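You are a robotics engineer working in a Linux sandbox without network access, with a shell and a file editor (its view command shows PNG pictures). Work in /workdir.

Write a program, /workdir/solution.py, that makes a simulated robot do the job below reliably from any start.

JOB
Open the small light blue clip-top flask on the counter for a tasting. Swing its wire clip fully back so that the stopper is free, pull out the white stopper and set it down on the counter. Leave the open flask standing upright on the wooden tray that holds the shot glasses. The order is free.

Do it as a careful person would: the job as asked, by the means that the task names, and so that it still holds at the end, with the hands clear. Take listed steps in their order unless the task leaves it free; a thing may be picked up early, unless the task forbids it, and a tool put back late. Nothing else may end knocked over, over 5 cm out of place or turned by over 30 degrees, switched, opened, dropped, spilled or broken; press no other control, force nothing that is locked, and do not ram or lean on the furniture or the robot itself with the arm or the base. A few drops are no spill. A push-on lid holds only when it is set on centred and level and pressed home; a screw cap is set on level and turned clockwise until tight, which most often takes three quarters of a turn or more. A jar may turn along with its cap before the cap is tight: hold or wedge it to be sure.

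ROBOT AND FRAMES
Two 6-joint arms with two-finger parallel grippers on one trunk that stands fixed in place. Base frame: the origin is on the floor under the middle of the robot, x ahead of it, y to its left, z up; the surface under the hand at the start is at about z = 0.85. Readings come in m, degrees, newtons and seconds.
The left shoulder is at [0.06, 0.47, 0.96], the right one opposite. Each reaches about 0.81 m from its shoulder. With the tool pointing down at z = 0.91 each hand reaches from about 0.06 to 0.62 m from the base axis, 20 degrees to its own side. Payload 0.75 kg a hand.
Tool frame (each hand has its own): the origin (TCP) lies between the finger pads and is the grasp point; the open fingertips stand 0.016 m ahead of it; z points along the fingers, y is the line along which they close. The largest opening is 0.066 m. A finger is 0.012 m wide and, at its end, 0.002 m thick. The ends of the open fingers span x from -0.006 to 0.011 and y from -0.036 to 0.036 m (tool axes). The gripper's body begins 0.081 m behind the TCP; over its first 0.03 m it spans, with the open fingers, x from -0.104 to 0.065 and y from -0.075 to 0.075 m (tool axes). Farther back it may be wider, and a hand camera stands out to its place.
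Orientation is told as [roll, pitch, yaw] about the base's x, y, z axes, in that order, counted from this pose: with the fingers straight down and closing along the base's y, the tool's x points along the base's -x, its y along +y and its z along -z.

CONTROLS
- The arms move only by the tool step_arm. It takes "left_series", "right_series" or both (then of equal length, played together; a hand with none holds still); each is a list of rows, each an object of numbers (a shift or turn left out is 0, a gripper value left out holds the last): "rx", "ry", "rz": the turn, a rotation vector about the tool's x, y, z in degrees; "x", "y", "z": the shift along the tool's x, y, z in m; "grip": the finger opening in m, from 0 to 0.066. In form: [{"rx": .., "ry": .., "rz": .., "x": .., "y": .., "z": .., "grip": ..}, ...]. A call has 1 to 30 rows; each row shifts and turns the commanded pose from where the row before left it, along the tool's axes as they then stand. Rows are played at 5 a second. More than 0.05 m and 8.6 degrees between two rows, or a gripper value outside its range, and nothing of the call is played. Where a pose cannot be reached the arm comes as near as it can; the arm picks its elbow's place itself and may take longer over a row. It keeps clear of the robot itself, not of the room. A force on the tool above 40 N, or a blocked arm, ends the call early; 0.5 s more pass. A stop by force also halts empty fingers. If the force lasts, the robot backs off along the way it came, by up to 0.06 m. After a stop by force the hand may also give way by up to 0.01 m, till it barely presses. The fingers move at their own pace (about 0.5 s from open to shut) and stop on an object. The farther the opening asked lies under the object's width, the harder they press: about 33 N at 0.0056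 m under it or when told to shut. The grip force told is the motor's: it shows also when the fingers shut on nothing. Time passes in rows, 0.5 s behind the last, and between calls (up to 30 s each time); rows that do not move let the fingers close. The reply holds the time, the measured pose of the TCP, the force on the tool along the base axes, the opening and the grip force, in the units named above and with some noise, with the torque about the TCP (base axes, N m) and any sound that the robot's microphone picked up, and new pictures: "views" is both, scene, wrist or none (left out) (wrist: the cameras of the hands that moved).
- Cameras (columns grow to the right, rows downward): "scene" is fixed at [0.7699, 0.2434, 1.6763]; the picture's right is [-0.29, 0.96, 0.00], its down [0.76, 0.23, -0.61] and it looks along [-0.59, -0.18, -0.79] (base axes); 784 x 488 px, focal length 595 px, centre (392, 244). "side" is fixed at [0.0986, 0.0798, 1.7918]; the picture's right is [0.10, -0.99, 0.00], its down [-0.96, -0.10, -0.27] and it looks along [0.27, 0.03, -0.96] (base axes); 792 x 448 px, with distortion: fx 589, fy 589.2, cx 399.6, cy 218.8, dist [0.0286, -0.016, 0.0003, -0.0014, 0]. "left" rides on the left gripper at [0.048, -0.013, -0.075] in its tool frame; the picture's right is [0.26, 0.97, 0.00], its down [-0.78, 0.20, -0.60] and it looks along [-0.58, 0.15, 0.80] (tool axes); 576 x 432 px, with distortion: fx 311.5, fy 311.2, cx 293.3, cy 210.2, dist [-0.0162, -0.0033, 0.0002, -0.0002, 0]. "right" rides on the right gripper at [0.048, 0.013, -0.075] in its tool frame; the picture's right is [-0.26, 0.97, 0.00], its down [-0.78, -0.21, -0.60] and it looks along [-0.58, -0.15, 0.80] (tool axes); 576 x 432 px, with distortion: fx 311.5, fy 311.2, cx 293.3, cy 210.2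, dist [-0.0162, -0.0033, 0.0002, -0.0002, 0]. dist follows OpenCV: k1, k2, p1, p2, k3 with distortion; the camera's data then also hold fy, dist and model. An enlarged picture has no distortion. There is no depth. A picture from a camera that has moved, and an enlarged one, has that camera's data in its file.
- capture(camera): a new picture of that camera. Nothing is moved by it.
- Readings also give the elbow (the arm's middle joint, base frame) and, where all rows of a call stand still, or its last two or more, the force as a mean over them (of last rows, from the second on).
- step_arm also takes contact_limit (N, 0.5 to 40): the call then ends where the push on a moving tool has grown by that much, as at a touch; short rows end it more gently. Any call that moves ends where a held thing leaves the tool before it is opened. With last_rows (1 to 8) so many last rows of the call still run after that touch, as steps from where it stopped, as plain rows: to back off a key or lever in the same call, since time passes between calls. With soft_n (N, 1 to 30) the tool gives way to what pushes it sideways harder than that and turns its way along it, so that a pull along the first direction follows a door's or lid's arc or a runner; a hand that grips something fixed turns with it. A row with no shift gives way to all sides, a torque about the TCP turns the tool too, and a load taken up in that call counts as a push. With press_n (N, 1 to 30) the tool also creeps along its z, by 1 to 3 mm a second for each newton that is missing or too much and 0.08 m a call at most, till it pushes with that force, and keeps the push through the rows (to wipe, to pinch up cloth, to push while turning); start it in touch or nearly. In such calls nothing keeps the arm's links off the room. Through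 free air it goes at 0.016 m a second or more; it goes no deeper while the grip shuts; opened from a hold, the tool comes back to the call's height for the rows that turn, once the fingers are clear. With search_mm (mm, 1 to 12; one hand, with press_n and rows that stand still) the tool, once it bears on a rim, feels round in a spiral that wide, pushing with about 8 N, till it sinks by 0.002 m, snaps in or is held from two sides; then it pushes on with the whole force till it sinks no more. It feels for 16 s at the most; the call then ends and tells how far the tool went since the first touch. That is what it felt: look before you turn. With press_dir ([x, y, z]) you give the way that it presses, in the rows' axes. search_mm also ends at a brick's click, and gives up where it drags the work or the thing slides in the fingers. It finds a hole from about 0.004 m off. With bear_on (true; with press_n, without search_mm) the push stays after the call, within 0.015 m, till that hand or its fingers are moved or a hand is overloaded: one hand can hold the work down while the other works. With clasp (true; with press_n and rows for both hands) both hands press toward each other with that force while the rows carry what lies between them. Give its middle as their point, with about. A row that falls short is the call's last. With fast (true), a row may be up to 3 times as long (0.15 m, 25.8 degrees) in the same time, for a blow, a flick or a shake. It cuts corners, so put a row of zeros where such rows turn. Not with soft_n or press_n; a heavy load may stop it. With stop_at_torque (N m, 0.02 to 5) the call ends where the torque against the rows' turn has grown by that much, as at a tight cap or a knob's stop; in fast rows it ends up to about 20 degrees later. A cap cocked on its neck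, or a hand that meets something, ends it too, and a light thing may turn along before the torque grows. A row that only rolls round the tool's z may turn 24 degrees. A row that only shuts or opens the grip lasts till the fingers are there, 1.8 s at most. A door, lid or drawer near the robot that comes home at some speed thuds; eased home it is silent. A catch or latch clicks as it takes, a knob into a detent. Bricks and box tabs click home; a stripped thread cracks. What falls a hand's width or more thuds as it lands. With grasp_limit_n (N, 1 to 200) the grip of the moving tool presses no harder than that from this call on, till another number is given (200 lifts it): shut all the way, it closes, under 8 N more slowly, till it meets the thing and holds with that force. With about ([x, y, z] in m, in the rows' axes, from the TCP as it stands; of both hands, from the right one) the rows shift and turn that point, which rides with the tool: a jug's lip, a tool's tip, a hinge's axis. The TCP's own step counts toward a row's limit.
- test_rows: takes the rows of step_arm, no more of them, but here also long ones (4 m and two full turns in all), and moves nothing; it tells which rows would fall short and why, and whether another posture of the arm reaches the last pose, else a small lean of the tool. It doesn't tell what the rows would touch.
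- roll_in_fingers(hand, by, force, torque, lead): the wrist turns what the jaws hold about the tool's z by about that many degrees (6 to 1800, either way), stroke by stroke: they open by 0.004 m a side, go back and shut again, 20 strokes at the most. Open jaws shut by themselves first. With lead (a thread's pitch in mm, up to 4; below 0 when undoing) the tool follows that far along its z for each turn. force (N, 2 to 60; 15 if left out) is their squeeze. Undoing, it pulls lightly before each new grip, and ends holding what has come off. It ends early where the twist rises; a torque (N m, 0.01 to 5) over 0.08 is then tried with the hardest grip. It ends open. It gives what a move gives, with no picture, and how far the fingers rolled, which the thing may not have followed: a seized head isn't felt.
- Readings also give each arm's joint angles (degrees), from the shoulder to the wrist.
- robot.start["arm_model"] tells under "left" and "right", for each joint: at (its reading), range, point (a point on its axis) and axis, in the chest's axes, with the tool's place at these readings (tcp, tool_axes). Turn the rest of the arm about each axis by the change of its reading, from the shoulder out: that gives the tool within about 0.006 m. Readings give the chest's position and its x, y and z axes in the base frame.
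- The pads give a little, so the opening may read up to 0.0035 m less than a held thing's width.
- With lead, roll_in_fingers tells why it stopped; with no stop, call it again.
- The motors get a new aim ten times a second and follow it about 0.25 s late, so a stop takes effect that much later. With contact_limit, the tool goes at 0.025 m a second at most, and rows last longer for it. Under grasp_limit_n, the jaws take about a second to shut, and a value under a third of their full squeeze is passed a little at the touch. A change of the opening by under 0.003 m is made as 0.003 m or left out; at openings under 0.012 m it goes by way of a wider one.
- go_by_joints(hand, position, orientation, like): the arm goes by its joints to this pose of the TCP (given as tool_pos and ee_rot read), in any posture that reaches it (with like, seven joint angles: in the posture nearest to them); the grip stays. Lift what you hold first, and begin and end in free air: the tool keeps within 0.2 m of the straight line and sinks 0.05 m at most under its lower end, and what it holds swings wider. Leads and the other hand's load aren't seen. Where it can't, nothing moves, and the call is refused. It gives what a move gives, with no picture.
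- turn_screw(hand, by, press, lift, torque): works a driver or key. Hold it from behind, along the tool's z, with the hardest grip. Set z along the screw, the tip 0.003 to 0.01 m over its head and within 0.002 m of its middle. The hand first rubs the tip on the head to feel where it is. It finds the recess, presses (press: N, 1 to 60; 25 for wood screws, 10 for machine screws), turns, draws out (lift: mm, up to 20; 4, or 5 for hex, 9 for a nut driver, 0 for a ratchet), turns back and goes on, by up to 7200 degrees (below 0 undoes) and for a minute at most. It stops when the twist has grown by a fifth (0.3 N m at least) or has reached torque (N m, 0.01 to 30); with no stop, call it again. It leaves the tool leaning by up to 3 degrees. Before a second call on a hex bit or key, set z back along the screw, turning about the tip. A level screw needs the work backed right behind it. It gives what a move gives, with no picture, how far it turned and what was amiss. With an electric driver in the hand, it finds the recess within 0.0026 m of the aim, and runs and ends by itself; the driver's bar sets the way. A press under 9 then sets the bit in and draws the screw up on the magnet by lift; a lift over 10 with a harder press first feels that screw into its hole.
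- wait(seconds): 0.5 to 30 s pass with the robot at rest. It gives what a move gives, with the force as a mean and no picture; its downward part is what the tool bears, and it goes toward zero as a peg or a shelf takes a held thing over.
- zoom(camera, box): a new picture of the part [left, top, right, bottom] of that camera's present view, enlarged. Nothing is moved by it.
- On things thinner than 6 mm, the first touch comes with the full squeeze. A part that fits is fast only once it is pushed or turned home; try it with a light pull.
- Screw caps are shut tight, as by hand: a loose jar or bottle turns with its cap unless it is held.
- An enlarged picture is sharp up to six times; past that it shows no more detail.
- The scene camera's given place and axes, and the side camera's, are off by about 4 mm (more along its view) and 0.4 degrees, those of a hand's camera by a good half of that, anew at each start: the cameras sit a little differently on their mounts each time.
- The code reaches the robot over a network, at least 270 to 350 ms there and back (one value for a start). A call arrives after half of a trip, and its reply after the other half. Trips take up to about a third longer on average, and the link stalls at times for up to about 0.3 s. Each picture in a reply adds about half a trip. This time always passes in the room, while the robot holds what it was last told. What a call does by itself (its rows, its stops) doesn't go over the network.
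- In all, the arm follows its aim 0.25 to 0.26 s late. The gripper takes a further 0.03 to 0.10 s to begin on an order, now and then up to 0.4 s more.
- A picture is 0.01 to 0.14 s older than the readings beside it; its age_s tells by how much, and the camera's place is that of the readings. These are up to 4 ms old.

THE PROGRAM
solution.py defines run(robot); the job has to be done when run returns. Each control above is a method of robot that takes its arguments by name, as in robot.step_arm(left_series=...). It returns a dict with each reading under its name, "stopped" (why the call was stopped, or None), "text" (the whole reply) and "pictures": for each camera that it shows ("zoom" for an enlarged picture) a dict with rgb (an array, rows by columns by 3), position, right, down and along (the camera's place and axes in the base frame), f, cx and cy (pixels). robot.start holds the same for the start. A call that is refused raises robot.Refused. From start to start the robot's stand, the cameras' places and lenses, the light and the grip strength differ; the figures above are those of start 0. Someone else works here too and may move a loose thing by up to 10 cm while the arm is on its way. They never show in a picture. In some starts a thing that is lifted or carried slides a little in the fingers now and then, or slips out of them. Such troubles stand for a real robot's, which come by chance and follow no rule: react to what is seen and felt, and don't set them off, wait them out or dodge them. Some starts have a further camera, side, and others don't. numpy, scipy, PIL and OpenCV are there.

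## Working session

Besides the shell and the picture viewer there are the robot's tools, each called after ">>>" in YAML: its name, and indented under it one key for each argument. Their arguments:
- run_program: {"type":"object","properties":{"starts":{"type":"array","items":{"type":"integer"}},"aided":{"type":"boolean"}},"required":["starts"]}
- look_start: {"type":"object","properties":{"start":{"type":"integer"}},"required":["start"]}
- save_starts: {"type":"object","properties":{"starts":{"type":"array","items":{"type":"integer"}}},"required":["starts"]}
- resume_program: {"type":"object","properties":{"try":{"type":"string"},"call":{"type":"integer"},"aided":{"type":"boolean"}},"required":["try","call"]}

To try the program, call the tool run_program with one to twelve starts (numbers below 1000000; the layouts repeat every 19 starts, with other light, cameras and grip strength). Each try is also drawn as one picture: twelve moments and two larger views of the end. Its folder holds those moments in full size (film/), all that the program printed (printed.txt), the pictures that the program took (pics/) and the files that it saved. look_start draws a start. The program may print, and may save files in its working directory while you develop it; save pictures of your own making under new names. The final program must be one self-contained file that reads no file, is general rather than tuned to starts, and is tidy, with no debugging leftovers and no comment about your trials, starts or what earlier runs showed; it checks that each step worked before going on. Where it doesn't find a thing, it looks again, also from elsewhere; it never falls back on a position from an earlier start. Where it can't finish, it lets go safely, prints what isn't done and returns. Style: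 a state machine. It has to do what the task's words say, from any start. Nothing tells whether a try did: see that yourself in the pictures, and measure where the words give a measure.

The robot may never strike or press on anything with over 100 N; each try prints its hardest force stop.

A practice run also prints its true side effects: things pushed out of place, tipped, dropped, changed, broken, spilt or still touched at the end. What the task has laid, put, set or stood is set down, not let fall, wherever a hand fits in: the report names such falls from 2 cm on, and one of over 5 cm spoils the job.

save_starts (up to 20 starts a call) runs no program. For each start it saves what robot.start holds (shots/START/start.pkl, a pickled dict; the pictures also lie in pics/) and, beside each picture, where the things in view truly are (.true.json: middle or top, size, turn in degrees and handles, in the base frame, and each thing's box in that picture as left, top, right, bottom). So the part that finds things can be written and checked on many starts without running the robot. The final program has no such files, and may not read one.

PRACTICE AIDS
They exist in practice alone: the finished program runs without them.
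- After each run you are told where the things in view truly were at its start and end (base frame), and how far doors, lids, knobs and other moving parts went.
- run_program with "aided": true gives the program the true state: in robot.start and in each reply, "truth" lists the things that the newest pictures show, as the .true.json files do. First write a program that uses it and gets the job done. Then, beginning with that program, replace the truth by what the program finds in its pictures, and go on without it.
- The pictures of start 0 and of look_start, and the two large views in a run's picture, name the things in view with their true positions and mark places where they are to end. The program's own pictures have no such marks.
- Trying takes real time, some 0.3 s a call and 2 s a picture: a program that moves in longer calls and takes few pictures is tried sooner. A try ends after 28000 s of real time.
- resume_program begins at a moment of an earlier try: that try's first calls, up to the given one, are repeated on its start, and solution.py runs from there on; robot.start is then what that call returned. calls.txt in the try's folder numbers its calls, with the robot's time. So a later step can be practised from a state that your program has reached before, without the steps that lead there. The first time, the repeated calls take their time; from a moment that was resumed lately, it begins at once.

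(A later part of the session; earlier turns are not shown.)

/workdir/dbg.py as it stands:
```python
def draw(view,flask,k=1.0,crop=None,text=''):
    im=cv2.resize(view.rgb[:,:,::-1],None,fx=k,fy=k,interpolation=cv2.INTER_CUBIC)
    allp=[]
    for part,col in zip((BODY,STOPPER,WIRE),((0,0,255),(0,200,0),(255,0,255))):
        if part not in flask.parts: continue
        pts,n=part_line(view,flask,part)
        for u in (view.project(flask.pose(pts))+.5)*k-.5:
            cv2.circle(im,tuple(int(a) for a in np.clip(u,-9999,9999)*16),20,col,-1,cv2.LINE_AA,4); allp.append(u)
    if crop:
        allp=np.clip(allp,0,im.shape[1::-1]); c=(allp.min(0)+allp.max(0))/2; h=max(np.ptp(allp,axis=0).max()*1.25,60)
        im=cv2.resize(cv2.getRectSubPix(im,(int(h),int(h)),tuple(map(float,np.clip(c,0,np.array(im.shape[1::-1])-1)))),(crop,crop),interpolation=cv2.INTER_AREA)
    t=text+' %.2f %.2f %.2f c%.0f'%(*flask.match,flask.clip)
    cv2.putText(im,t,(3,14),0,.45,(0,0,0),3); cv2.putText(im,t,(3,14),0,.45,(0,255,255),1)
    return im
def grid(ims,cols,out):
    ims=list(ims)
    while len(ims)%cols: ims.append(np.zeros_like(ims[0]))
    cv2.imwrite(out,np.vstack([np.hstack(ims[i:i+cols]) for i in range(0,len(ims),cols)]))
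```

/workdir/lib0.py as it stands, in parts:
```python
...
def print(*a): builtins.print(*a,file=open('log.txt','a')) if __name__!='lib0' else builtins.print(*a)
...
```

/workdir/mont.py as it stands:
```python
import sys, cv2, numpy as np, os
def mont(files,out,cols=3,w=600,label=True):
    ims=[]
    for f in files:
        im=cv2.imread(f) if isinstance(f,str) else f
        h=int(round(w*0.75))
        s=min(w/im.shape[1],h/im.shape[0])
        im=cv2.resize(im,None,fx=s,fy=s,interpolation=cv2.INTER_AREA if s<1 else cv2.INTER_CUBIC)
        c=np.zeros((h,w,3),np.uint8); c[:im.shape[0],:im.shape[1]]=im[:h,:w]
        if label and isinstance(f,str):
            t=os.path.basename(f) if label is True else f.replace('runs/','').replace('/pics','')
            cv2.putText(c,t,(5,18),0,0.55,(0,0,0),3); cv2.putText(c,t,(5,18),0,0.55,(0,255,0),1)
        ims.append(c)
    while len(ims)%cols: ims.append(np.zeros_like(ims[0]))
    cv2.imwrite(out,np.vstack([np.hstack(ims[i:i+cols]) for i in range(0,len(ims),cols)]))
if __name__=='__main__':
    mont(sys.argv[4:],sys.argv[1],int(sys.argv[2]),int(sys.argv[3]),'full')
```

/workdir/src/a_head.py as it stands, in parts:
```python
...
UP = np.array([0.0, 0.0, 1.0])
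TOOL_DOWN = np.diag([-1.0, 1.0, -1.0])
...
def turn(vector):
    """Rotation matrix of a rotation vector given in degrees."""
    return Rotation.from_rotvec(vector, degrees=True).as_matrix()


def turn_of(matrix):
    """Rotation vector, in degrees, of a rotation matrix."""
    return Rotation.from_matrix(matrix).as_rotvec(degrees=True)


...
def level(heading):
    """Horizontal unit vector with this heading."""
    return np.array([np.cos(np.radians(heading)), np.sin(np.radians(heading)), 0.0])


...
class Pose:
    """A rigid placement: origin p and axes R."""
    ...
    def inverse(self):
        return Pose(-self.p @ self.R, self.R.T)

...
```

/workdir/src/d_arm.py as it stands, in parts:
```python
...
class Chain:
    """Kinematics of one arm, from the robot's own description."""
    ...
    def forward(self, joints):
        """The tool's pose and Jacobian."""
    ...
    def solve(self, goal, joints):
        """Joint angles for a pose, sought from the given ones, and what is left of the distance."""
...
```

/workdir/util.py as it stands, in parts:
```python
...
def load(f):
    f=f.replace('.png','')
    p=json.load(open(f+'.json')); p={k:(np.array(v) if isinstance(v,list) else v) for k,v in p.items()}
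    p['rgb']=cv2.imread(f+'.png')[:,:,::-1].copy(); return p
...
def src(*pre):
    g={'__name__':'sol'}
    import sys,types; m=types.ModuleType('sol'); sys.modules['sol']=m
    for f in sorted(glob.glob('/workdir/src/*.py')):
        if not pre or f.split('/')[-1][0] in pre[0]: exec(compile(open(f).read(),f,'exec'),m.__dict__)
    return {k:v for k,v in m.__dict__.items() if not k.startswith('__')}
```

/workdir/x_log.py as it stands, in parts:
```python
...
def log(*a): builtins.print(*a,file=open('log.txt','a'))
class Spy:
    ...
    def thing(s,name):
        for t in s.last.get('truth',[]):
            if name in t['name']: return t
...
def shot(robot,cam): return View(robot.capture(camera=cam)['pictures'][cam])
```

View /workdir/start0/pics/000_scene.png

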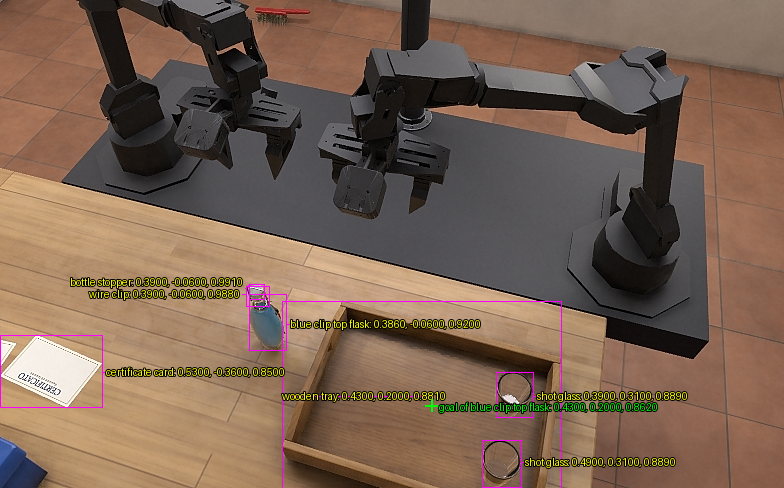

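```bash
cd /workdir && ls runs runs/009_start3 runs/009_start3/pics && cat runs/009_start3/log.txt | tail -50 && cat shots/0/pics/000_scene.true.json | head -120
```

```text
runs:
002_start3
003_start3
004_start3
004_start5
004_start7
005_start14
006_start14
007_start3
008_start3
009_start3
010_start3

runs/009_start3:
calls.txt
film
film.png
log.txt
look005.png
look008.png
look011.png
look016.png
look029.png
look032.png
look035.png
pics
printed.txt
solution.py

runs/009_start3/pics:
000_left.json
000_left.png
000_right.json
000_right.png
000_scene.json
000_scene.png
000_side.json
000_side.png
005_right.json
005_right.png
006_zoom.json
006_zoom.png
008_right.json
008_right.png
009_zoom.json
009_zoom.png
012_right.json
012_right.png
013_zoom.json
013_zoom.png
019_right.json
019_right.png
020_zoom.json
020_zoom.png
021_zoom.json
021_zoom.png
031_zoom.json
031_zoom.png
035_left.json
035_left.png
036_zoom.json
036_zoom.png
039_left.json
039_left.png
040_zoom.json
040_zoom.png
042_left.json
042_left.png
043_zoom.json
043_zoom.png
057_right.json
057_right.png
064_right.json
064_right.png
066_zoom.json
066_zoom.png
23 r t41 n2 p[390.  151.8 955.5] F[ 0 -1  4] w25.6 g32 | f[403 148 929] y-112 t1 c-0 s[ 408  148 1001]  
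   lag [-0.6 -0.7 -0.8] [0.859, 1.0]
24 r t42 n2 p[390.4 152.2 955.7] F[0 0 4] w25.6 g32 | f[404 149 929] y-112 t1 c-0 s[ 408  148 1001]  
   lag [-0.2 -0.3  3.4] [0.859, 1.0]
26 l t44 n2 p[ 329.1  300.8 1124.8] F[ 8 -7  8] w43.9 g0 | f[404 149 929] y-112 t1 c-0 s[ 408  148 1001] | R[390 152 956] F[1 2 5] w25.6 
27 l t48 n13 p[ 339.3  176.1 1010.8] F[1 0 7] w43.9 g0 | f[404 149 929] y-112 t1 c-0 s[ 408  148 1001] | R[390 152 956] F[1 1 6] w25.6 
[ 61.2148 -11.0437   0.     128.5281 -66.0753  34.4091  86.7751]
   look far dtop [-11.   -4.9   0.5] drot [ 1.9  3.9 -5. ] [0.62 0.67 0.48] clip 1 top in tool [-32.9  -8.9  57.4]
30 l t51 n4 p[ 366.3  158.7 1017.1] F[-10  10  -2] w43.9 g0 | f[404 149 929] y-112 t1 c-0 s[ 408  148 1001] | R[390 152 956] F[1 1 4] w25.6 
   look near dtop [2.4 1.3 2.7] drot [-1.3 -1.6 -2.7] [0.45 0.69 0.49] clip 1 top in tool [-14.6   2.3  34.4]
33 l t54 n5 p[ 395.1  147.1 1019.3] F[-10  10  -2] w43.9 g0 | f[404 149 929] y-112 t1 c-0 s[ 408  148 1001] | R[390 152 956] F[1 0 5] w25.6 
   look in dtop [1.1 1.4 0.5] drot [0.1 0.4 3.2] [0.5  0.64 0.44] clip 1 top in tool [ 6.3  1.6 11.6]
36 l t57 n2 p[ 396.4  147.8 1020.7] F[-7 13 -2] w43.9 g0 | f[404 149 929] y-112 t1 c-0 s[ 408  148 1001] | R[390 152 956] F[1 0 4] w25.6 
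37 l t59 n2 p[ 396.5  147.9 1020.1] F[-9 13  0] w27.4 g16 | f[404 149 929] y-112 t1 c-0 s[ 408  148 1001] | R[391 152 956] F[0 0 5] w25.6 
38 l t60 n2 p[ 396.5  147.9 1020.1] F[-9 14 -1] w27.0 g32 | f[404 149 929] y-112 t1 c0 s[ 408  148 1001] | R[391 152 956] F[1 1 4] w25.6 
39 l t62 n4 p[ 396.6  147.9 1020.1] F[-8 14  0] w27.0 g31 | f[404 149 929] y-112 t1 c-0 s[ 408  148 1001] | R[391 152 956] F[0 0 6] w25.6 
39 r t62 n4 p[390.6 152.2 955.8] F[0 0 6] w25.6 g32 | f[404 149 929] y-112 t1 c-0 s[ 408  148 1001]  
40 l t64 n4 p[ 396.6  147.7 1020. ] F[ 6 -4  3] w27.0 g33 | f[404 149 929] y-112 t1 c0 s[ 408  148 1001] | R[391 152 956] F[1 1 6] w25.6 
40 r t64 n4 p[390.8 152.1 955.8] F[1 1 6] w25.6 g32 | f[404 149 929] y-112 t1 c0 s[ 408  148 1001]  
       [-0.  0.  0.] [0.65, -0.22, 5.45] [0.03, 0.04, 0.39] [5.81, -2.84, 2.65]
41 l t65 n4 p[ 394.8  148.4 1019.8] F[ 13 -12   4] w27.0 g32 | f[404 149 929] y-111 t1 c0 s[ 407  149 1001] | R[390 153 956] F[0 0 6] w25.6 
41 r t65 n4 p[389.9 152.6 955.7] F[0 0 6] w25.6 g32 | f[404 149 929] y-111 t1 c0 s[ 407  149 1001]  
       [-0.  0.  0.] [-0.58, -0.12, 6.0] [-0.07, -0.17, 0.2] [13.28, -12.24, 4.64]
42 l t67 n4 p[ 390.1  150.9 1019.8] F[ 14 -13   5] w27.0 g32 | f[401 150 929] y-111 t3 c0 s[ 402  151 1001] | R[387 154 956] F[-2  0  4] w25.6 
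42 r t67 n4 p[387.2 154.  955.7] F[-2  0  4] w25.6 g32 | f[401 150 929] y-111 t3 c0 s[ 402  151 1001]  
       [-0. -0.  0.] [-1.26, 0.15, 4.83] [-0.1, -0.21, -0.01] [14.6, -12.21, 3.69]
43 l t68 n4 p[ 386.4  152.5 1020.1] F[ 16 -12   4] w27.0 g32 | f[400 151 929] y-111 t4 c0 s[ 399  153 1001] | R[385 155 956] F[-5 -2  5] w25.6 
43 r t68 n4 p[384.8 155.  955.6] F[-5 -2  5] w25.6 g32 | f[400 151 929] y-111 t4 c0 s[ 399  153 1001]  
       [ 2. -2.  0.] [-5.29, -0.97, 5.68] [-0.07, -0.38, -0.27] [15.23, -12.55, 4.33]
44 l t70 n4 p[ 382.4  154.  1019.9] F[ 16 -13   4] w27.0 g32 | f[398 152 929] y-111 t6 c0 s[ 395  154 1001] | R[383 156 955] F[-6  3  7] w25.6 
44 r t70 n4 p[382.7 155.5 955.1] F[-6  3  7] w25.6 g32 | f[398 152 929] y-111 t6 c0 s[ 395  154 1001]  
       [ 7. -4.  0.] [-6.85, 0.37, 6.56] [-0.14, -0.47, -0.21] [16.85, -13.6, 4.39]
45 l t72 n4 p[ 377.6  155.5 1019.6] F[ 17 -15   4] w27.0 g31 | f[396 152 929] y-110 t7 c0 s[ 391  156 1001] | R[380 156 955] F[-15  -6   8] w25.6 
45 r t72 n4 p[379.9 156.4 955.3] F[-15  -6   8] w25.6 g32 | f[396 152 929] y-110 t7 c0 s[ 391  156 1001]  
       [13. -7.  0.] [-14.7, -5.61, 7.43] [-0.04, -0.57, -0.22] [18.02, -15.33, 3.98]
47 l t74 n4 p[ 374.7  157.9 1019.1] F[ 20 -16   4] w27.0 g31 | f[395 154 929] y-108 t9 c0 s[ 388  158 1001] | R[378 158 955] F[-20  -8   7] w25.6 
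47 r t74 n4 p[378.5 157.7 955. ] F[-20  -8   7] w25.6 g32 | f[395 154 929] y-108 t9 c0 s[ 388  158 1001]  
       [ 22. -10.   0.] [-19.6, -7.32, 7.09] [-0.1, -0.68, -0.14] [19.42, -15.91, 4.43]
48 l t76 n4 p[ 371.8  161.4 1018.4] F[ 22 -16   4] w26.6 g32 | f[394 155 929] y-106 t10 c0 s[ 386  161 1000] | R[377 159 955] F[-22  -4   5] w25.9 
48 r t76 n4 p[377.3 159.4 954.7] F[-22  -4   5] w25.9 g33 | f[394 155 929] y-106 t10 c0 s[ 386  161 1000]  
       [ 31. -14.   0.] [-22.47, -5.46, 6.87] [-0.07, -0.84, -0.04] [22.1, -15.96, 3.85]
49 l t77 n4 p[ 366.8  164.3 1017.7] F[ 22 -14   4] w26.6 g30 | f[392 156 929] y-104 t12 c0 s[ 382  163 1000] | R[375 161 954] F[-27  -6   7] w25.9 
49 r t77 n4 p[374.8 160.9 953.8] F[-27  -6   7] w25.9 g33 | f[392 156 929] y-104 t12 c0 s[ 382  163 1000]  
       [ 42. -20.   0.] [-27.52, -5.46, 6.34] [-0.04, -0.91, 0.03] [22.4, -15.13, 3.54]
50 l t79 n4 p[ 362.9  166.8 1016.8] F[ 22 -15   3] w26.6 g30 | f[390 158 929] y-102 t14 c0 s[379 166 999] | R[373 162 953] F[-32  -3   6] w26.3 
50 r t79 n4 p[372.8 162.2 953.4] F[-32  -3   6] w26.3 g33 | f[390 158 929] y-102 t14 c0 s[379 166 999]  
       [ 54. -27.   0.] [-31.56, -2.42, 5.8] [-0.01, -1.04, 0.07] [22.31, -15.2, 3.74]
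51 l t80 n4 p[ 359.7  170.6 1015.4] F[1 2 2] w25.9 g29 | f[389 159 929] y-99 t15 c0 s[377 169 999] | R[372 163 953] F[-2 -5  1] w26.6 stopped in row 4 (right hand): the arm was blocked; the commanded pose is now the measured one
51 r t80 n4 p[371.8 163.4 953. ] F[-2 -5  1] w26.6 g33 | f[389 159 929] y-99 t15 c0 s[377 169 999]  stopped in row 4 (right hand): the arm was blocked; the commanded pose is now the measured one
       [ 68. -35.   0.] [-36.23, -2.99, 6.28] [0.05, -0.06, 0.33] [20.91, -12.95, 3.73]
{"time_s": 0.0, "things": [{"name": "wire clip", "centre": [0.39, -0.06, 0.988], "handles": [[0.39, -0.06, 1.002]], "moves": "turns", "axis": [0.0, -1.0, 0.0], "pivot": [0.39, -0.06, 0.964], "now": 0.0, "shut_open": [0.0, 85.0], "box": [246, 286, 269, 306]}, {"name": "blue clip top flask", "centre": [0.386, -0.06, 0.92], "size": [0.05, 0.034, 0.14], "yaw": -90.0, "tilt": 0, "foot_top_z": [0.85, 0.99], "box": [249, 294, 286, 350]}, {"name": "wooden tray", "centre": [0.43, 0.2, 0.881], "size": [0.34, 0.24, 0.062], "yaw": -90.0, "tilt": 0, "foot_top_z": [0.85, 0.912], "handles": [[0.43, 0.364, 0.906], [0.43, 0.035, 0.906]], "box": [282, 301, 561, 488]}, {"name": "bottle stopper", "centre": [0.39, -0.06, 0.991], "size": [0.02, 0.02, 0.015], "yaw": -90.0, "tilt": 0, "foot_top_z": [0.984, 0.999], "box": [249, 284, 264, 299]}, {"name": "shot glass", "centre": [0.39, 0.31, 0.889], "size": [0.05, 0.049, 0.06], "yaw": -90.0, "tilt": 0, "foot_top_z": [0.859, 0.919], "box": [496, 372, 533, 417]}, {"name": "shot glass", "centre": [0.49, 0.31, 0.889], "size": [0.05, 0.049, 0.06], "yaw": -90.0, "tilt": 0, "foot_top_z": [0.859, 0.919], "box": [482, 440, 521, 487]}, {"name": "certificate card", "centre": [0.53, -0.36, 0.85], "corners": [[0.574, -0.301, 0.85], [0.499, -0.293, 0.85], [0.485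, -0.419, 0.85], [0.561, -0.427, 0.85]], "top_z": 0.85, "own_corners": [[0.499, -0.293, 0.85], [0.485, -0.419, 0.85], [0.561, -0.427, 0.85], [0.574, -0.301, 0.85]], "lies_open": 1.0, "box": [0, 335, 102, 407]}]}
```

```bash
cd /workdir && python3 mont.py tmp/m.png 3 520 runs/009_start3/pics/006_zoom.png runs/009_start3/pics/009_zoom.png runs/009_start3/pics/036_zoom.png runs/009_start3/pics/057_right.png runs/009_start3/pics/064_right.png runs/009_start3/pics/066_zoom.png
```

```text
(no output)
```

View /workdir/tmp/m.png

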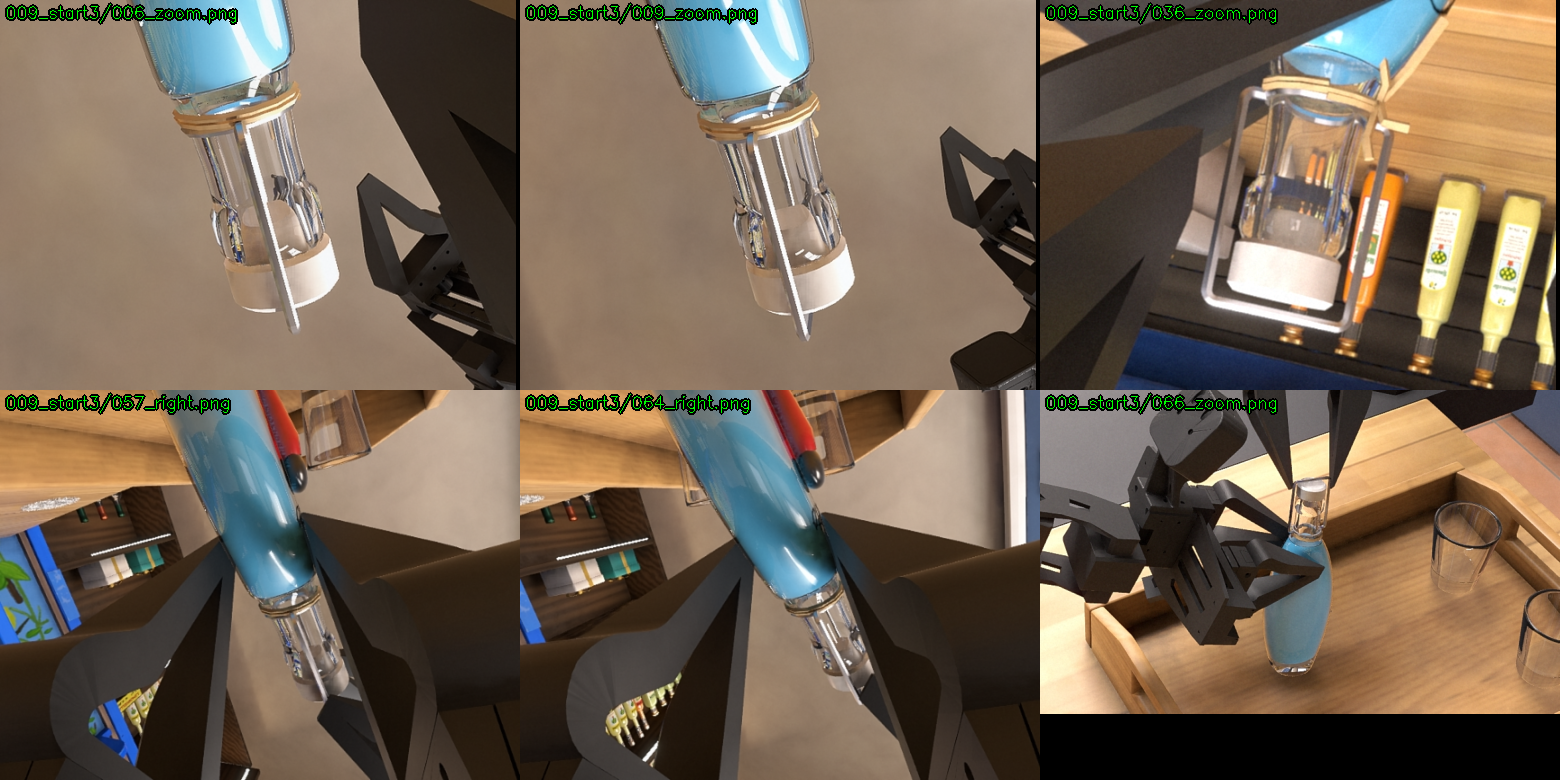

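```bash
cd /workdir && cat > e7.py <<'EOF'
def run(robot):
    robot=Spy(robot)
    def ori(r,s): return Rotation.from_euler("xyz", r[s + "_ee_rot"], degrees=True).as_matrix() @ TOOL_DOWN
    r=robot.start; RL,RR=ori(r,'left'),ori(r,'right'); X=level(158)
    home=np.array(r['right_tool_pos'])
    def raw(dl,dr,ry=0):
        nonlocal RL
        a=dict(zip('xyz',(RL.T@dl/2).tolist())); a['ry']=ry/2
        b=dict(zip('xyz',(RR.T@dr/2).tolist()))
        r=robot.step_arm(left_series=[a,a,{'x':0},{'x':0}],right_series=[b,b,{'x':0},{'x':0}]); RL=RL@turn([0,ry,0])
        log('     ',r['right_mean force'],r['right_torque'],r['left_mean force'],r['left_torque'],robot.thing('wire clip')['now'])
        return r
    raw(0*X,-.008*UP)
    for i in range(3): r=raw(-X*.005,X*.004)
    r=raw(X*.02,-X*.012)
    for i in range(14):
        a=robot.thing('wire clip')['now']
        if a>84 or robot.thing('flask')['tilt']>18: break
        t=X*np.cos(np.radians(a+8))-UP*np.sin(np.radians(a+8))
        r=raw(t*.003,(home-r['right_tool_pos'])*[1,1,0]*1.0,-2.5)
        if r['stopped']: break
    shot(robot,'right'); shot(robot,'left'); log(r['text'])
EOF
cat src/a_head.py src/b_fit.py src/d_arm.py dbg.py x_log.py e7.py > solution.py; cat runs/010_start3/log.txt; sed -n 36,48p runs/009_start3/calls.txt | cut -c1-200
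```

```text
1 l t62 n4 p[ 399.6  146.4 1018.3] F[ 2 -6  3] w27.0 g32 | f[408 146 929] y-112 t1 c-0.0 s[ 413  146 1001] | R[395 150 956] F[3 0 4] w25.6 
    [0.24, 0.08, 0.56] [0.03, 0.08, 0.18]
2 l t64 n4 p[ 399.   147.4 1016.5] F[-1 -2  2] w27.0 g32 | f[409 146 929] y-112 t2 c-0.0 s[ 414  146 1001] | R[396 150 956] F[3 0 4] w25.6 
    [0.18, -0.01, 0.64] [0.04, 0.05, 0.22]
3 l t65 n4 p[ 398.4  148.5 1014.3] F[3 2 2] w27.0 g32 | f[409 146 929] y-112 t2 c0.0 s[ 414  146 1001] | R[396 149 956] F[2 1 5] w25.6 
    [0.06, 0.49, -0.16] [0.04, 0.0, 0.02]
4 l t67 n4 p[ 396.2  150.8 1012.6] F[4 1 3] w27.0 g32 | f[408 147 929] y-112 t2 c0.0 s[ 412  147 1001] | R[394 150 956] F[1 0 4] w25.6 
    [0.17, 0.6, -0.13] [0.03, -0.05, -0.05]
5 l t68 n4 p[ 393.8  152.5 1011.3] F[5 0 4] w27.0 g31 | f[406 148 929] y-112 t1 c0.1 s[ 410  148 1001] | R[392 151 956] F[1 0 4] w25.6 
    [0.21, 0.61, -0.15] [0.03, -0.12, -0.12]
6 l t70 n4 p[ 392.5  154.2 1010.5] F[5 0 4] w27.0 g32 | f[404 149 929] y-112 t1 c0.1 s[ 408  149 1001] | R[391 152 956] F[-1  1  4] w25.6 
    [0.33, 0.6, 0.05] [-0.02, -0.15, -0.2]
7 l t72 n4 p[ 390.6  155.9 1009.3] F[ 6 -1  4] w27.0 g32 | f[403 150 929] y-112 t1 c0.1 s[ 407  150 1001] | R[389 153 956] F[-1  1  4] w25.6 
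    [0.39, 0.59, 0.02] [0.01, -0.14, -0.25]
8 l t73 n4 p[ 388.8  157.2 1008. ] F[ 6 -2  4] w27.0 g32 | f[401 150 929] y-111 t1 c0.1 s[ 405  151 1001] | R[388 154 956] F[-2  1  3] w25.6 
    [0.41, 0.57, -0.02] [-0.01, -0.17, -0.28]
36 56.9 s step_arm
37 59.0 s step_arm
38 60.2 s step_arm
39 61.9 s step_arm
40 63.5 s step_arm
41 65.2 s step_arm
42 66.8 s step_arm
43 68.4 s step_arm
44 70.1 s step_arm
45 71.7 s step_arm
46 72.0 s capture
47 73.9 s step_arm
48 75.5 s step_arm
```

>>> resume_program:
  try: "009_start3"
  call: 38
  aided: true

```text
start 3: the program ran to its end; ended at 88 s after 18 calls; force stops 0; side effects: flask blue is still touched; picture: runs/011_start3/film.png
truly, at the start (base frame, m): wire clip middle [0.39, -0.06, 0.988], turned to 0.0 degrees (shut 0.0, open 85.0); blue clip top flask middle [0.386, -0.06, 0.92], turned -90.0 degrees; wooden tray middle [0.43, 0.2, 0.881], turned -90.0 degrees; bottle stopper middle [0.39, -0.06, 0.991], turned -90.0 degrees; shot glass middle [0.39, 0.31, 0.889], turned -90.0 degrees; shot glass middle [0.49, 0.31, 0.889], turned -90.0 degrees; certificate card middle [0.53, -0.36, 0.85], its own corners [[0.499, -0.293, 0.85], [0.485, -0.419, 0.85], [0.561, -0.427, 0.85], [0.574, -0.301, 0.85]], 100% lying open
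truly, at the end (base frame, m): wire clip middle [0.448, 0.123, 0.997], turned to -0.0 degrees (shut 0.0, open 85.0); blue clip top flask middle [0.445, 0.125, 0.929], turned -111.0 degrees; wooden tray middle [0.43, 0.2, 0.881], turned -90.0 degrees; bottle stopper middle [0.448, 0.123, 1.0], turned -111.0 degrees; shot glass middle [0.39, 0.31, 0.889], turned -90.0 degrees; shot glass middle [0.49, 0.31, 0.889], turned -90.0 degrees
truly, parts that move: wire clip turns from 0 (shut) to 85 (open) degrees: 0 at the start, 0 to 0.3 on the way, -0 at the end
```

```bash
cd /workdir && grep -v '^[0-9]* r t' runs/011_start3/log.txt | cut -c1-220; python3 mont.py tmp/m.png 2 600 runs/011_start3/pics/*right.png runs/011_start3/pics/*left.png
```

```text
1 l t62 n4 p[ 397.   147.9 1020.2] F[-9 13 -1] w27.0 g32 | f[404 149 929] y-112 t1 c-0.0 s[ 408  148 1001] | R[390 152 956] F[ 0 -1  7] w25.6 
      [0.2, -0.84, 7.65] [-0.06, 0.15, 0.41] [-8.87, 12.89, 0.23] [-0.18, -0.02, -0.22] -0.0
2 l t64 n4 p[ 400.4  146.5 1020.2] F[-11  14   1] w27.0 g32 | f[406 148 929] y-112 t2 c-0.0 s[ 412  147 1001] | R[393 152 956] F[5 3 6] w25.6 
      [4.31, 2.67, 6.92] [0.12, 0.29, 0.49] [-11.87, 13.83, 0.08] [0.09, -0.04, -0.08] -0.0
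3 l t65 n4 p[ 404.4  144.5 1020.4] F[-14  15   0] w27.0 g32 | f[408 148 930] y-112 t3 c-0.0 s[ 415  145 1001] | R[395 151 956] F[9 6 6] w25.6 
      [8.68, 5.41, 5.7] [0.1, 0.26, 0.48] [-13.4, 14.39, -0.19] [0.29, 0.0, 0.04] -0.0
4 l t67 n4 p[ 408.3  142.8 1020.3] F[-15  13   0] w27.0 g32 | f[409 147 930] y-113 t5 c-0.0 s[ 419  144 1001] | R[397 150 956] F[11  6  5] w25.6 
      [11.0, 5.59, 4.51] [0.12, 0.22, 0.43] [-15.68, 13.72, -0.14] [0.55, 0.12, 0.3] -0.0
5 l t68 n4 p[ 398.4  145.7 1019.8] F[ 13 -11   3] w27.0 g32 | f[405 148 929] y-111 t1 c0.0 s[ 410  146 1001] | R[392 152 955] F[-4 -4  6] w25.6 
      [-3.17, -3.73, 6.68] [-0.08, -0.32, -0.35] [12.29, -10.19, 3.4] [-0.28, -0.16, -0.26] 0.0
6 l t70 n4 p[ 394.8  147.3 1019. ] F[  9 -13   4] w27.0 g32 | f[404 149 929] y-111 t0 c0.1 s[ 407  148 1001] | R[390 153 954] F[-3 -2  7] w25.6 
      [-3.29, -3.28, 6.88] [-0.16, -0.37, -0.2] [9.85, -12.95, 4.5] [0.41, -0.01, 0.57] 0.1
7 l t72 n4 p[ 392.3  148.9 1017.8] F[ 11 -13   3] w27.0 g32 | f[403 149 929] y-111 t1 c0.1 s[ 406  149 1001] | R[389 153 954] F[1 6 6] w25.6 
      [1.07, 4.42, 6.13] [-0.12, -0.44, -0.28] [11.28, -13.68, 3.2] [0.35, -0.1, 0.52] 0.1
8 l t73 n4 p[ 390.2  149.5 1016.8] F[ 13 -13   2] w27.0 g32 | f[402 149 929] y-111 t1 c0.1 s[ 405  149 1001] | R[388 153 954] F[-2  3  4] w25.6 
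      [-1.76, 2.94, 5.24] [-0.07, -0.32, -0.42] [13.31, -12.3, 1.54] [-0.05, 0.06, 0.06] 0.1
9 l t75 n4 p[ 387.4  150.8 1015.6] F[ 15 -13   1] w27.0 g32 | f[401 150 929] y-111 t2 c0.1 s[ 403  150 1001] | R[387 154 954] F[-2  4  5] w25.6 
      [-1.57, 3.66, 5.42] [-0.07, -0.35, -0.33] [14.76, -12.52, 0.5] [-0.04, 0.2, -0.25] 0.1
10 l t77 n4 p[ 384.5  152.3 1014.4] F[ 15 -13   0] w27.0 g32 | f[400 150 929] y-111 t3 c0.1 s[ 400  150 1001] | R[386 154 954] F[-5  2  5] w25.6 
      [-4.07, 3.37, 4.81] [-0.01, -0.38, -0.34] [14.12, -12.1, -0.06] [0.07, 0.2, -0.23] 0.1
11 l t78 n4 p[ 381.4  153.6 1013.6] F[ 15 -12   0] w27.0 g32 | f[399 150 929] y-110 t4 c0.1 s[ 398  151 1001] | R[384 154 954] F[-10  -2   7] w25.6 
      [-10.52, -3.95, 7.19] [0.02, -0.41, -0.11] [14.67, -11.54, -0.12] [-0.02, 0.22, -0.36] 0.1
12 l t80 n4 p[ 379.   156.1 1012.6] F[14 -9  0] w27.0 g32 | f[398 150 929] y-109 t5 c0.2 s[ 396  152 1001] | R[383 155 953] F[-19 -13   9] w25.6 
      [-17.92, -10.41, 8.82] [-0.15, -0.38, -0.19] [13.79, -9.76, -0.22] [0.08, 0.27, -0.37] 0.2
13 l t82 n4 p[ 377.3  159.9 1013.1] F[13 -6  2] w27.0 g32 | f[399 151 931] y-108 t8 c0.2 s[ 395  155 1002] | R[384 155 954] F[-21 -10   9] w25.9 
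      [-20.47, -9.53, 8.44] [-0.1, -0.62, -0.17] [13.54, -4.93, 0.78] [0.06, 0.5, -0.23] 0.2
14 l t83 n4 p[ 375.3  162.3 1013.9] F[14 -4  2] w27.0 g31 | f[399 151 933] y-107 t9 c0.2 s[ 394  157 1004] | R[384 156 956] F[-22  -9   8] w25.9 
      [-22.02, -8.7, 8.86] [-0.15, -0.67, -0.13] [13.67, -3.43, 2.56] [0.12, 0.49, -0.2] 0.2
15 l t85 n4 p[ 373.1  164.5 1013.3] F[14 -4  3] w26.6 g31 | f[399 152 933] y-106 t10 c0.3 s[ 392  159 1004] | R[383 156 955] F[-22  -3   8] w25.9 
      [-24.3, -7.77, 9.06] [-0.08, -0.81, -0.07] [13.36, -3.01, 2.44] [0.2, 0.53, -0.14] 0.3
16 l t87 n4 p[ 365.6  159.3 1017.7] F[-1  0  1] w0.0 g23 | f[445 125 929] y-111 t0 c0.0 s[ 449  123 1000] | R[432 129 951] F[-2 -1  0] w25.6 stopped in row 4 (left hand): the held thing left the tool; the commanded pose 
      [-10.46, -12.22, 7.94] [0.11, -0.2, -0.18] [2.89, -4.07, 5.3] [-0.01, 0.15, 0.01] 0.0
t: 86.6
left_tool_pos: [0.3656, 0.1593, 1.0177]
left_ee_rot: [-4.7, -80.2, -22.3]
left_contact_force: [-1.0, 0.2, 1.1]
left_mean force: [2.89, -4.07, 5.3]
left_torque: [-0.01, 0.15, 0.01]
left_gripper_width: 0.0
left_grasp_force: 23.1
left_joint angles: [59.6, -3.0, 0.0, 137.7, -131.1, 44.7, 147.9]
left_elbow: [0.0821, 0.432, 1.263]
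right_tool_pos: [0.4323, 0.1289, 0.9514]
right_ee_rot: [-11.3, -66.7, 86.6]
right_contact_force: [-1.6, -1.2, -0.5]
right_mean force: [-10.46, -12.22, 7.94]
right_torque: [0.11, -0.2, -0.18]
right_gripper_width: 0.0256
right_grasp_force: 32.1
right_joint angles: [52.6, 43.7, 0.0, 67.1, 80.2, 20.2, -93.2]
right_elbow: [0.2122, -0.2709, 1.1359]
left joints allow a turn about the tool's z of: [320.0, -20.0]
right joints allow a turn about the tool's z of: [270.0, -80.0]
chest position: [-0.0, 0.0002, 0.96]
chest axes: [[1.0, 0.0, 0.0001], [0.0, 1.0, 0.0], [-0.0001, 0.0, 1.0]]
stopped in row 4 (left hand): the held thing left the tool; the commanded pose is now the measured one
```

```bash
cd /workdir && cat > e8.py <<'EOF'
def run(robot):
    robot=Spy(robot); rng=np.random.default_rng(1); rec=[]
    cur={s:Pose(np.zeros(3),np.eye(3)) for s in ('left','right')}
    for i in range(36):
        rows={}
        for s in cur:
            g=Pose(rng.uniform(-1,1,3)*0.006,turn(rng.uniform(-1,1,3)*2.5)) if i else cur[s]
            d=cur[s].inverse()@g; cur[s]=g
            rows[s+'_series']=[dict(zip(("x", "y", "z", "rx", "ry", "rz"), [*d.p.tolist(), *turn_of(d.R).tolist()]))]+[{'x':0}]*5
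        r=robot.step_arm(**rows); w=[robot.wait(seconds=1.0) for _ in range(1)]
        rec.append(({s:(c.p,c.R) for s,c in cur.items()},r,w))
        if r['stopped']: break
    pickle.dump(rec,open('rec.pkl','wb'))
EOF
cat src/a_head.py src/b_fit.py src/d_arm.py dbg.py x_log.py e8.py > solution.py; cat util.py
```

```text
import json, cv2, numpy as np
def load(f):
    f=f.replace('.png','')
    p=json.load(open(f+'.json')); p={k:(np.array(v) if isinstance(v,list) else v) for k,v in p.items()}
    p['rgb']=cv2.imread(f+'.png')[:,:,::-1].copy(); return p
import glob
def src(*pre):
    g={'__name__':'sol'}
    import sys,types; m=types.ModuleType('sol'); sys.modules['sol']=m
    for f in sorted(glob.glob('/workdir/src/*.py')):
        if not pre or f.split('/')[-1][0] in pre[0]: exec(compile(open(f).read(),f,'exec'),m.__dict__)
    return {k:v for k,v in m.__dict__.items() if not k.startswith('__')}
```

>>> resume_program:
  try: "009_start3"
  call: 38
  aided: true

```text
start 3: the program ran to its end; ended at 200 s after 72 calls; force stops 0; side effects: flask blue is still touched; flask blue clip is still touched; picture: runs/012_start3/film.png
truly, at the start (base frame, m): wire clip middle [0.39, -0.06, 0.988], turned to 0.0 degrees (shut 0.0, open 85.0); blue clip top flask middle [0.386, -0.06, 0.92], turned -90.0 degrees; wooden tray middle [0.43, 0.2, 0.881], turned -90.0 degrees; bottle stopper middle [0.39, -0.06, 0.991], turned -90.0 degrees; shot glass middle [0.39, 0.31, 0.889], turned -90.0 degrees; shot glass middle [0.49, 0.31, 0.889], turned -90.0 degrees; certificate card middle [0.53, -0.36, 0.85], its own corners [[0.499, -0.293, 0.85], [0.485, -0.419, 0.85], [0.561, -0.427, 0.85], [0.574, -0.301, 0.85]], 100% lying open
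truly, at the end (base frame, m): wire clip middle [0.414, 0.149, 0.997], turned to -0.0 degrees (shut 0.0, open 85.0); blue clip top flask middle [0.41, 0.151, 0.929], turned -114.0 degrees; wooden tray middle [0.43, 0.2, 0.881], turned -90.0 degrees; bottle stopper middle [0.414, 0.149, 1.001], turned -114.0 degrees; shot glass middle [0.39, 0.31, 0.889], turned -90.0 degrees; shot glass middle [0.49, 0.31, 0.889], turned -90.0 degrees
truly, parts that move: wire clip turns from 0 (shut) to 85 (open) degrees: 0 at the start, 0 to 0.1 on the way, -0 at the end
```

```bash
cd /workdir && cat > t8.py <<'EOF'
from util import *; import pickle
globals().update(src('ad')); np.set_printoptions(suppress=True,linewidth=200,precision=3)
st=pickle.load(open('shots/3/start.pkl','rb')); rec=pickle.load(open('runs/012_start3/rec.pkl','rb'))
print(rec[0][2][0].keys())
print(st['arm_model']['left'])
for s in ('left','right'):
    ch=Chain(st,s); E=[];T=[]
    def rd(r):
        P=Pose(np.array(r[s+'_tool_pos']),Rotation.from_euler("xyz", r[s + "_ee_rot"], degrees=True).as_matrix() @ TOOL_DOWN)
        return P,ch.solve(P,np.array(r[s+'_joint angles']))[0]
    P0,q0=rd(rec[0][1])
    for cur,r,w in rec:
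        w=w[0]; P,q=rd(w); qc=ch.solve(P0@Pose(*cur[s]),q0)[0]
        J=ch.forward(q)[1]; W=np.r_[w.get(s+'_mean force',w[s+'_contact_force']),(np.array(w[s+'_torque'])+r[s+'_torque'])/2]
        E.append(np.radians(qc-q)); T.append(-J.T@W)
    E=np.array(E);T=np.array(T)
    for i in (0,1,3,4,5,6):
        k,c=np.polyfit(E[:,i],T[:,i],1); print(s,i,'k %.1f c %.2f res %.2f  range deg %.2f'%(k,c,np.std(T[:,i]-k*E[:,i]-c),np.degrees(np.ptp(E[:,i]))))
EOF
python3 t8.py
```

```text
dict_keys(['stopped', 'text', 't', 'left_tool_pos', 'left_ee_rot', 'left_contact_force', 'left_mean force', 'left_torque', 'left_gripper_width', 'left_grasp_force', 'left_joint angles', 'left_elbow', 'right_tool_pos', 'right_ee_rot', 'right_contact_force', 'right_mean force', 'right_torque', 'right_gripper_width', 'right_grasp_force', 'right_joint angles', 'right_elbow', 'chest position', 'chest axes', 'truth', 'pictures'])
{'at': [60.13, 15.79, 0.0, 59.87, 0.0, 105.21, 60.02], 'range': [[-175.0, 175.0], [-104.0, 70.0], [0.0, 0.0], [2.0, 178.0], [-175.0, 175.0], [-105.0, 126.0], [-175.0, 175.0]], 'point': [[0.06, 0.47, -0.0481], [0.06, 0.47, 0.0], [0.06, 0.47, 0.0], [0.1292, 0.3495, 0.2725], [0.2257, 0.1815, 0.322], [0.2739, 0.0975, 0.3468], [0.2731, 0.0989, 0.242]], 'axis': [[0.0, 0.0, -1.0], [0.8672, 0.498, 0.0], [0.0, 0.0, 0.0], [0.8672, 0.498, 0.0], [-0.4825, 0.8402, -0.2476], [0.8672, 0.498, 0.0], [0.0076, -0.0133, 0.9999]], 'slides': [False, False, False, False, False, False, False], 'tcp': [0.2725, 0.1001, 0.147], 'tool_axes': [[-1.0, 0.0012, 0.0069], [0.0013, 0.9999, 0.0133], [-0.0068, 0.0133, -0.9999]]}
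left 0 k 157.4 c 0.13 res 0.80  range deg 2.16
left 1 k 33.0 c 0.46 res 1.16  range deg 2.03
left 3 k 422.9 c -2.44 res 0.79  range deg 1.76
left 4 k 19.3 c 0.02 res 0.43  range deg 2.42
left 5 k 1.7 c -0.30 res 1.41  range deg 1.83
left 6 k 10.6 c 0.14 res 0.16  range deg 3.01
right 0 k 178.3 c -0.27 res 0.92  range deg 0.82
right 1 k 241.4 c 2.70 res 0.56  range deg 1.78
right 3 k 129.8 c 1.99 res 0.67  range deg 1.93
right 4 k 3.3 c -0.11 res 0.22  range deg 2.81
right 5 k -11.1 c -0.16 res 0.73  range deg 1.13
right 6 k 8.5 c -0.00 res 0.16  range deg 4.59
```

```bash
cd /workdir && cat >> t8.py <<'EOF'
    Ws=np.array([np.r_[w[0][s+'_mean force'],(np.array(w[0][s+'_torque'])+r[s+'_torque'])/2] for cur,r,w in rec])
    idx=[0,1,3,4,5,6]; A=np.c_[E[:,idx],np.ones(len(E))]
    M=np.linalg.lstsq(A,Ws,rcond=None)[0]; print(q0,'res',(Ws-A@M).std(0),'std',Ws.std(0)); J=ch.forward(q0)[1][:,idx]
    print('W per deg'); print(np.radians(M[:6])); print('J^-T'); print(-np.linalg.inv(J.T).T); print('J^T M'); print(-M[:6]@J)
EOF
python3 t8.py | tail -58; sed -n '1,3p' runs/012_start3/log.txt
```

```text
dict_keys(['stopped', 'text', 't', 'left_tool_pos', 'left_ee_rot', 'left_contact_force', 'left_mean force', 'left_torque', 'left_gripper_width', 'left_grasp_force', 'left_joint angles', 'left_elbow', 'right_tool_pos', 'right_ee_rot', 'right_contact_force', 'right_mean force', 'right_torque', 'right_gripper_width', 'right_grasp_force', 'right_joint angles', 'right_elbow', 'chest position', 'chest axes', 'truth', 'pictures'])
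{'at': [60.13, 15.79, 0.0, 59.87, 0.0, 105.21, 60.02], 'range': [[-175.0, 175.0], [-104.0, 70.0], [0.0, 0.0], [2.0, 178.0], [-175.0, 175.0], [-105.0, 126.0], [-175.0, 175.0]], 'point': [[0.06, 0.47, -0.0481], [0.06, 0.47, 0.0], [0.06, 0.47, 0.0], [0.1292, 0.3495, 0.2725], [0.2257, 0.1815, 0.322], [0.2739, 0.0975, 0.3468], [0.2731, 0.0989, 0.242]], 'axis': [[0.0, 0.0, -1.0], [0.8672, 0.498, 0.0], [0.0, 0.0, 0.0], [0.8672, 0.498, 0.0], [-0.4825, 0.8402, -0.2476], [0.8672, 0.498, 0.0], [0.0076, -0.0133, 0.9999]], 'slides': [False, False, False, False, False, False, False], 'tcp': [0.2725, 0.1001, 0.147], 'tool_axes': [[-1.0, 0.0012, 0.0069], [0.0013, 0.9999, 0.0133], [-0.0068, 0.0133, -0.9999]]}
left 0 k 157.4 c 0.13 res 0.80  range deg 2.16
left 1 k 33.0 c 0.46 res 1.16  range deg 2.03
left 3 k 422.9 c -2.44 res 0.79  range deg 1.76
left 4 k 19.3 c 0.02 res 0.43  range deg 2.42
left 5 k 1.7 c -0.30 res 1.41  range deg 1.83
left 6 k 10.6 c 0.14 res 0.16  range deg 3.01
[ 51.999  -3.068   0.    116.779 -51.062  25.502  64.268] res [1.171 1.763 1.124 0.148 0.082 0.179] std [6.1   8.89  3.623 0.358 0.153 0.383]
W per deg
[[  4.801   2.688  -0.635  -0.153  -0.017  -0.087]
 [ -4.328   6.541   2.873  -0.106  -0.031  -0.108]
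 [ 10.268 -13.184   7.476   0.021   0.05    0.103]
 [  0.494  -0.484  -0.07    0.209  -0.192  -0.103]
 [  3.063  -1.243  -2.212  -0.662  -0.096  -0.74 ]
 [ -0.361   1.15   -0.171   0.128  -0.115  -0.157]]
J^-T
[[ 2.478  1.936 -0.    -0.236  0.302 -0.451]
 [-1.912  2.449  1.365 -0.2   -0.041 -0.208]
 [ 2.214 -2.836  2.06   0.494  0.56   0.241]
 [-2.484 -0.925 -5.584 -0.684 -3.233  1.113]
 [ 1.575  1.622 -2.152 -1.04  -0.252 -1.054]
 [ 3.857  1.887  6.187  1.277  2.917 -1.879]]
J^T M
[[135.61  -12.17    3.934  13.59  -30.561  -2.872]
 [ 40.085 108.803 -33.992   0.285 -40.434   0.11 ]
 [-58.796 137.354 408.666  48.129 143.448  -3.783]
 [ -6.122  -6.872   5.19   18.177   1.381  16.03 ]
 [ -9.797 -35.086  20.13    1.407  55.445   1.111]
 [  6.551  -2.377 -21.521  11.451  -9.852  13.01 ]]
right 0 k 178.3 c -0.27 res 0.92  range deg 0.82
right 1 k 241.4 c 2.70 res 0.56  range deg 1.78
right 3 k 129.8 c 1.99 res 0.67  range deg 1.93
right 4 k 3.3 c -0.11 res 0.22  range deg 2.81
right 5 k -11.1 c -0.16 res 0.73  range deg 1.13
right 6 k 8.5 c -0.00 res 0.16  range deg 4.59
[ 57.87   42.252   0.     68.964  80.592  14.985 -91.906] res [1.589 2.062 0.658 0.071 0.091 0.238] std [ 7.678 11.02   3.148  0.106  0.246  0.387]
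W per deg
[[ 2.261 -4.334  1.185 -0.061  0.163  0.181]
 [-4.371 -6.975  5.301  0.042  0.028  0.06 ]
 [10.862 15.86  -1.384  0.012 -0.044  0.198]
 [-1.642 -2.789  0.097 -0.095 -0.197  0.036]
 [ 0.879  2.88  -0.873 -0.06  -0.283 -0.832]
 [-0.099 -0.043 -0.054 -0.106 -0.262 -0.012]]
J^-T
[[  1.612  -1.012  -0.      0.079   0.125   0.337]
 [ -1.917  -3.052   1.4    -0.01   -0.078  -0.183]
 [  3.6     5.73    0.942  -0.61    0.327   0.344]
 [  5.867  10.079   8.63   -6.038   1.877   0.317]
 [ -1.757   0.493  -0.383  -0.022  -0.545  -1.256]
 [ -5.47  -10.814  -8.935   5.767  -2.714   0.172]]
J^T M
[[152.279  39.159  -3.271  -0.466  25.404  -3.352]
 [-27.107 212.445  51.962  -6.908 -28.624  -0.677]
 [ 75.299 -49.033 170.744 -10.39   63.417   6.449]
 [ -7.742   4.478 -30.624  15.521  -7.164  12.149]
 [ 24.451 -28.738  13.859  -3.821  51.104  -3.321]
 [ -2.045   0.62    0.453  14.833   5.767  14.571]]
1 l t62 n6 p[ 396.8  147.7 1020.2] F[-9 13 -1] w27.0 g32 | f[404 149 929] y-112 t1 c0.0 s[ 408  148 1001] | R[390 152 956] F[1 1 4] w25.6 
1 r t62 n6 p[390.5 152.  955.7] F[1 1 4] w25.6 g32 | f[404 149 929] y-112 t1 c0.0 s[ 408  148 1001]  
3 l t66 n6 p[ 397.4  146.5 1020.2] F[  8 -16   3] w27.0 g32 | f[404 147 929] y-110 t1 c0.0 s[ 408  147 1001] | R[391 150 955] F[ -8 -10   5] w25.6 
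```

```bash
cd /workdir && cat > t9.py <<'EOF'
from util import *; import pickle
from scipy.optimize import least_squares
globals().update(src('ad')); np.set_printoptions(suppress=True,linewidth=200,precision=3)
st=pickle.load(open('shots/3/start.pkl','rb')); rec=pickle.load(open('runs/012_start3/rec.pkl','rb'))
D={}; idx=[0,1,3,4,5,6]
for s in ('left','right'):
    ch=Chain(st,s); E=[];Js=[];Ws=[]
    def rd(r):
        P=Pose(np.array(r[s+'_tool_pos']),Rotation.from_euler("xyz", r[s + "_ee_rot"], degrees=True).as_matrix() @ TOOL_DOWN)
        return P,ch.solve(P,np.array(r[s+'_joint angles']))[0]
    P0,q0=rd(rec[0][1])
    for cur,r,w in rec:
        w=w[0]; P,q=rd(w); qc=ch.solve(P0@Pose(*cur[s]),q0)[0]
        Js.append(ch.forward(q)[1][:,idx]); Ws.append(np.r_[w[s+'_mean force'],(np.array(w[s+'_torque'])+r[s+'_torque'])/2]); E.append(np.radians(qc-q)[idx])
    D[s]=np.array(E),np.array(Js),np.array(Ws)
def res(p):
    out=[]
    for k,(E,J,W) in enumerate(D.values()):
        tau=E*np.exp(p[:6])+p[8+6*k:14+6*k]; L=np.diag([np.exp(p[6])]*3+[np.exp(p[7])]*3)
        Wh=-np.linalg.solve(J@J.transpose(0,2,1)+L,J@tau[...,None])[...,0]
        out.append((Wh-W)/[1,1,1,.1,.1,.1])
    return np.concatenate(out).ravel()
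r=least_squares(res,np.r_[np.log([150,250,250,30,60,15,1e-3,.1]),np.zeros(12)])
print(np.exp(r.x[:8]),r.x[8:],r.fun.reshape(2,-1,6).std(1))
EOF
python3 t9.py
```

```text
[183.652 186.529 377.725  71.056 255.18   66.133   0.015   2.641] [ 0.071  1.576 -2.293 -0.028 -1.189  0.305 -0.134  2.754  3.01  -0.02  -1.631  0.036] [[1.452 3.028 2.693 1.6   0.911 2.031]
 [2.174 2.996 1.937 1.736 0.972 2.539]]
```

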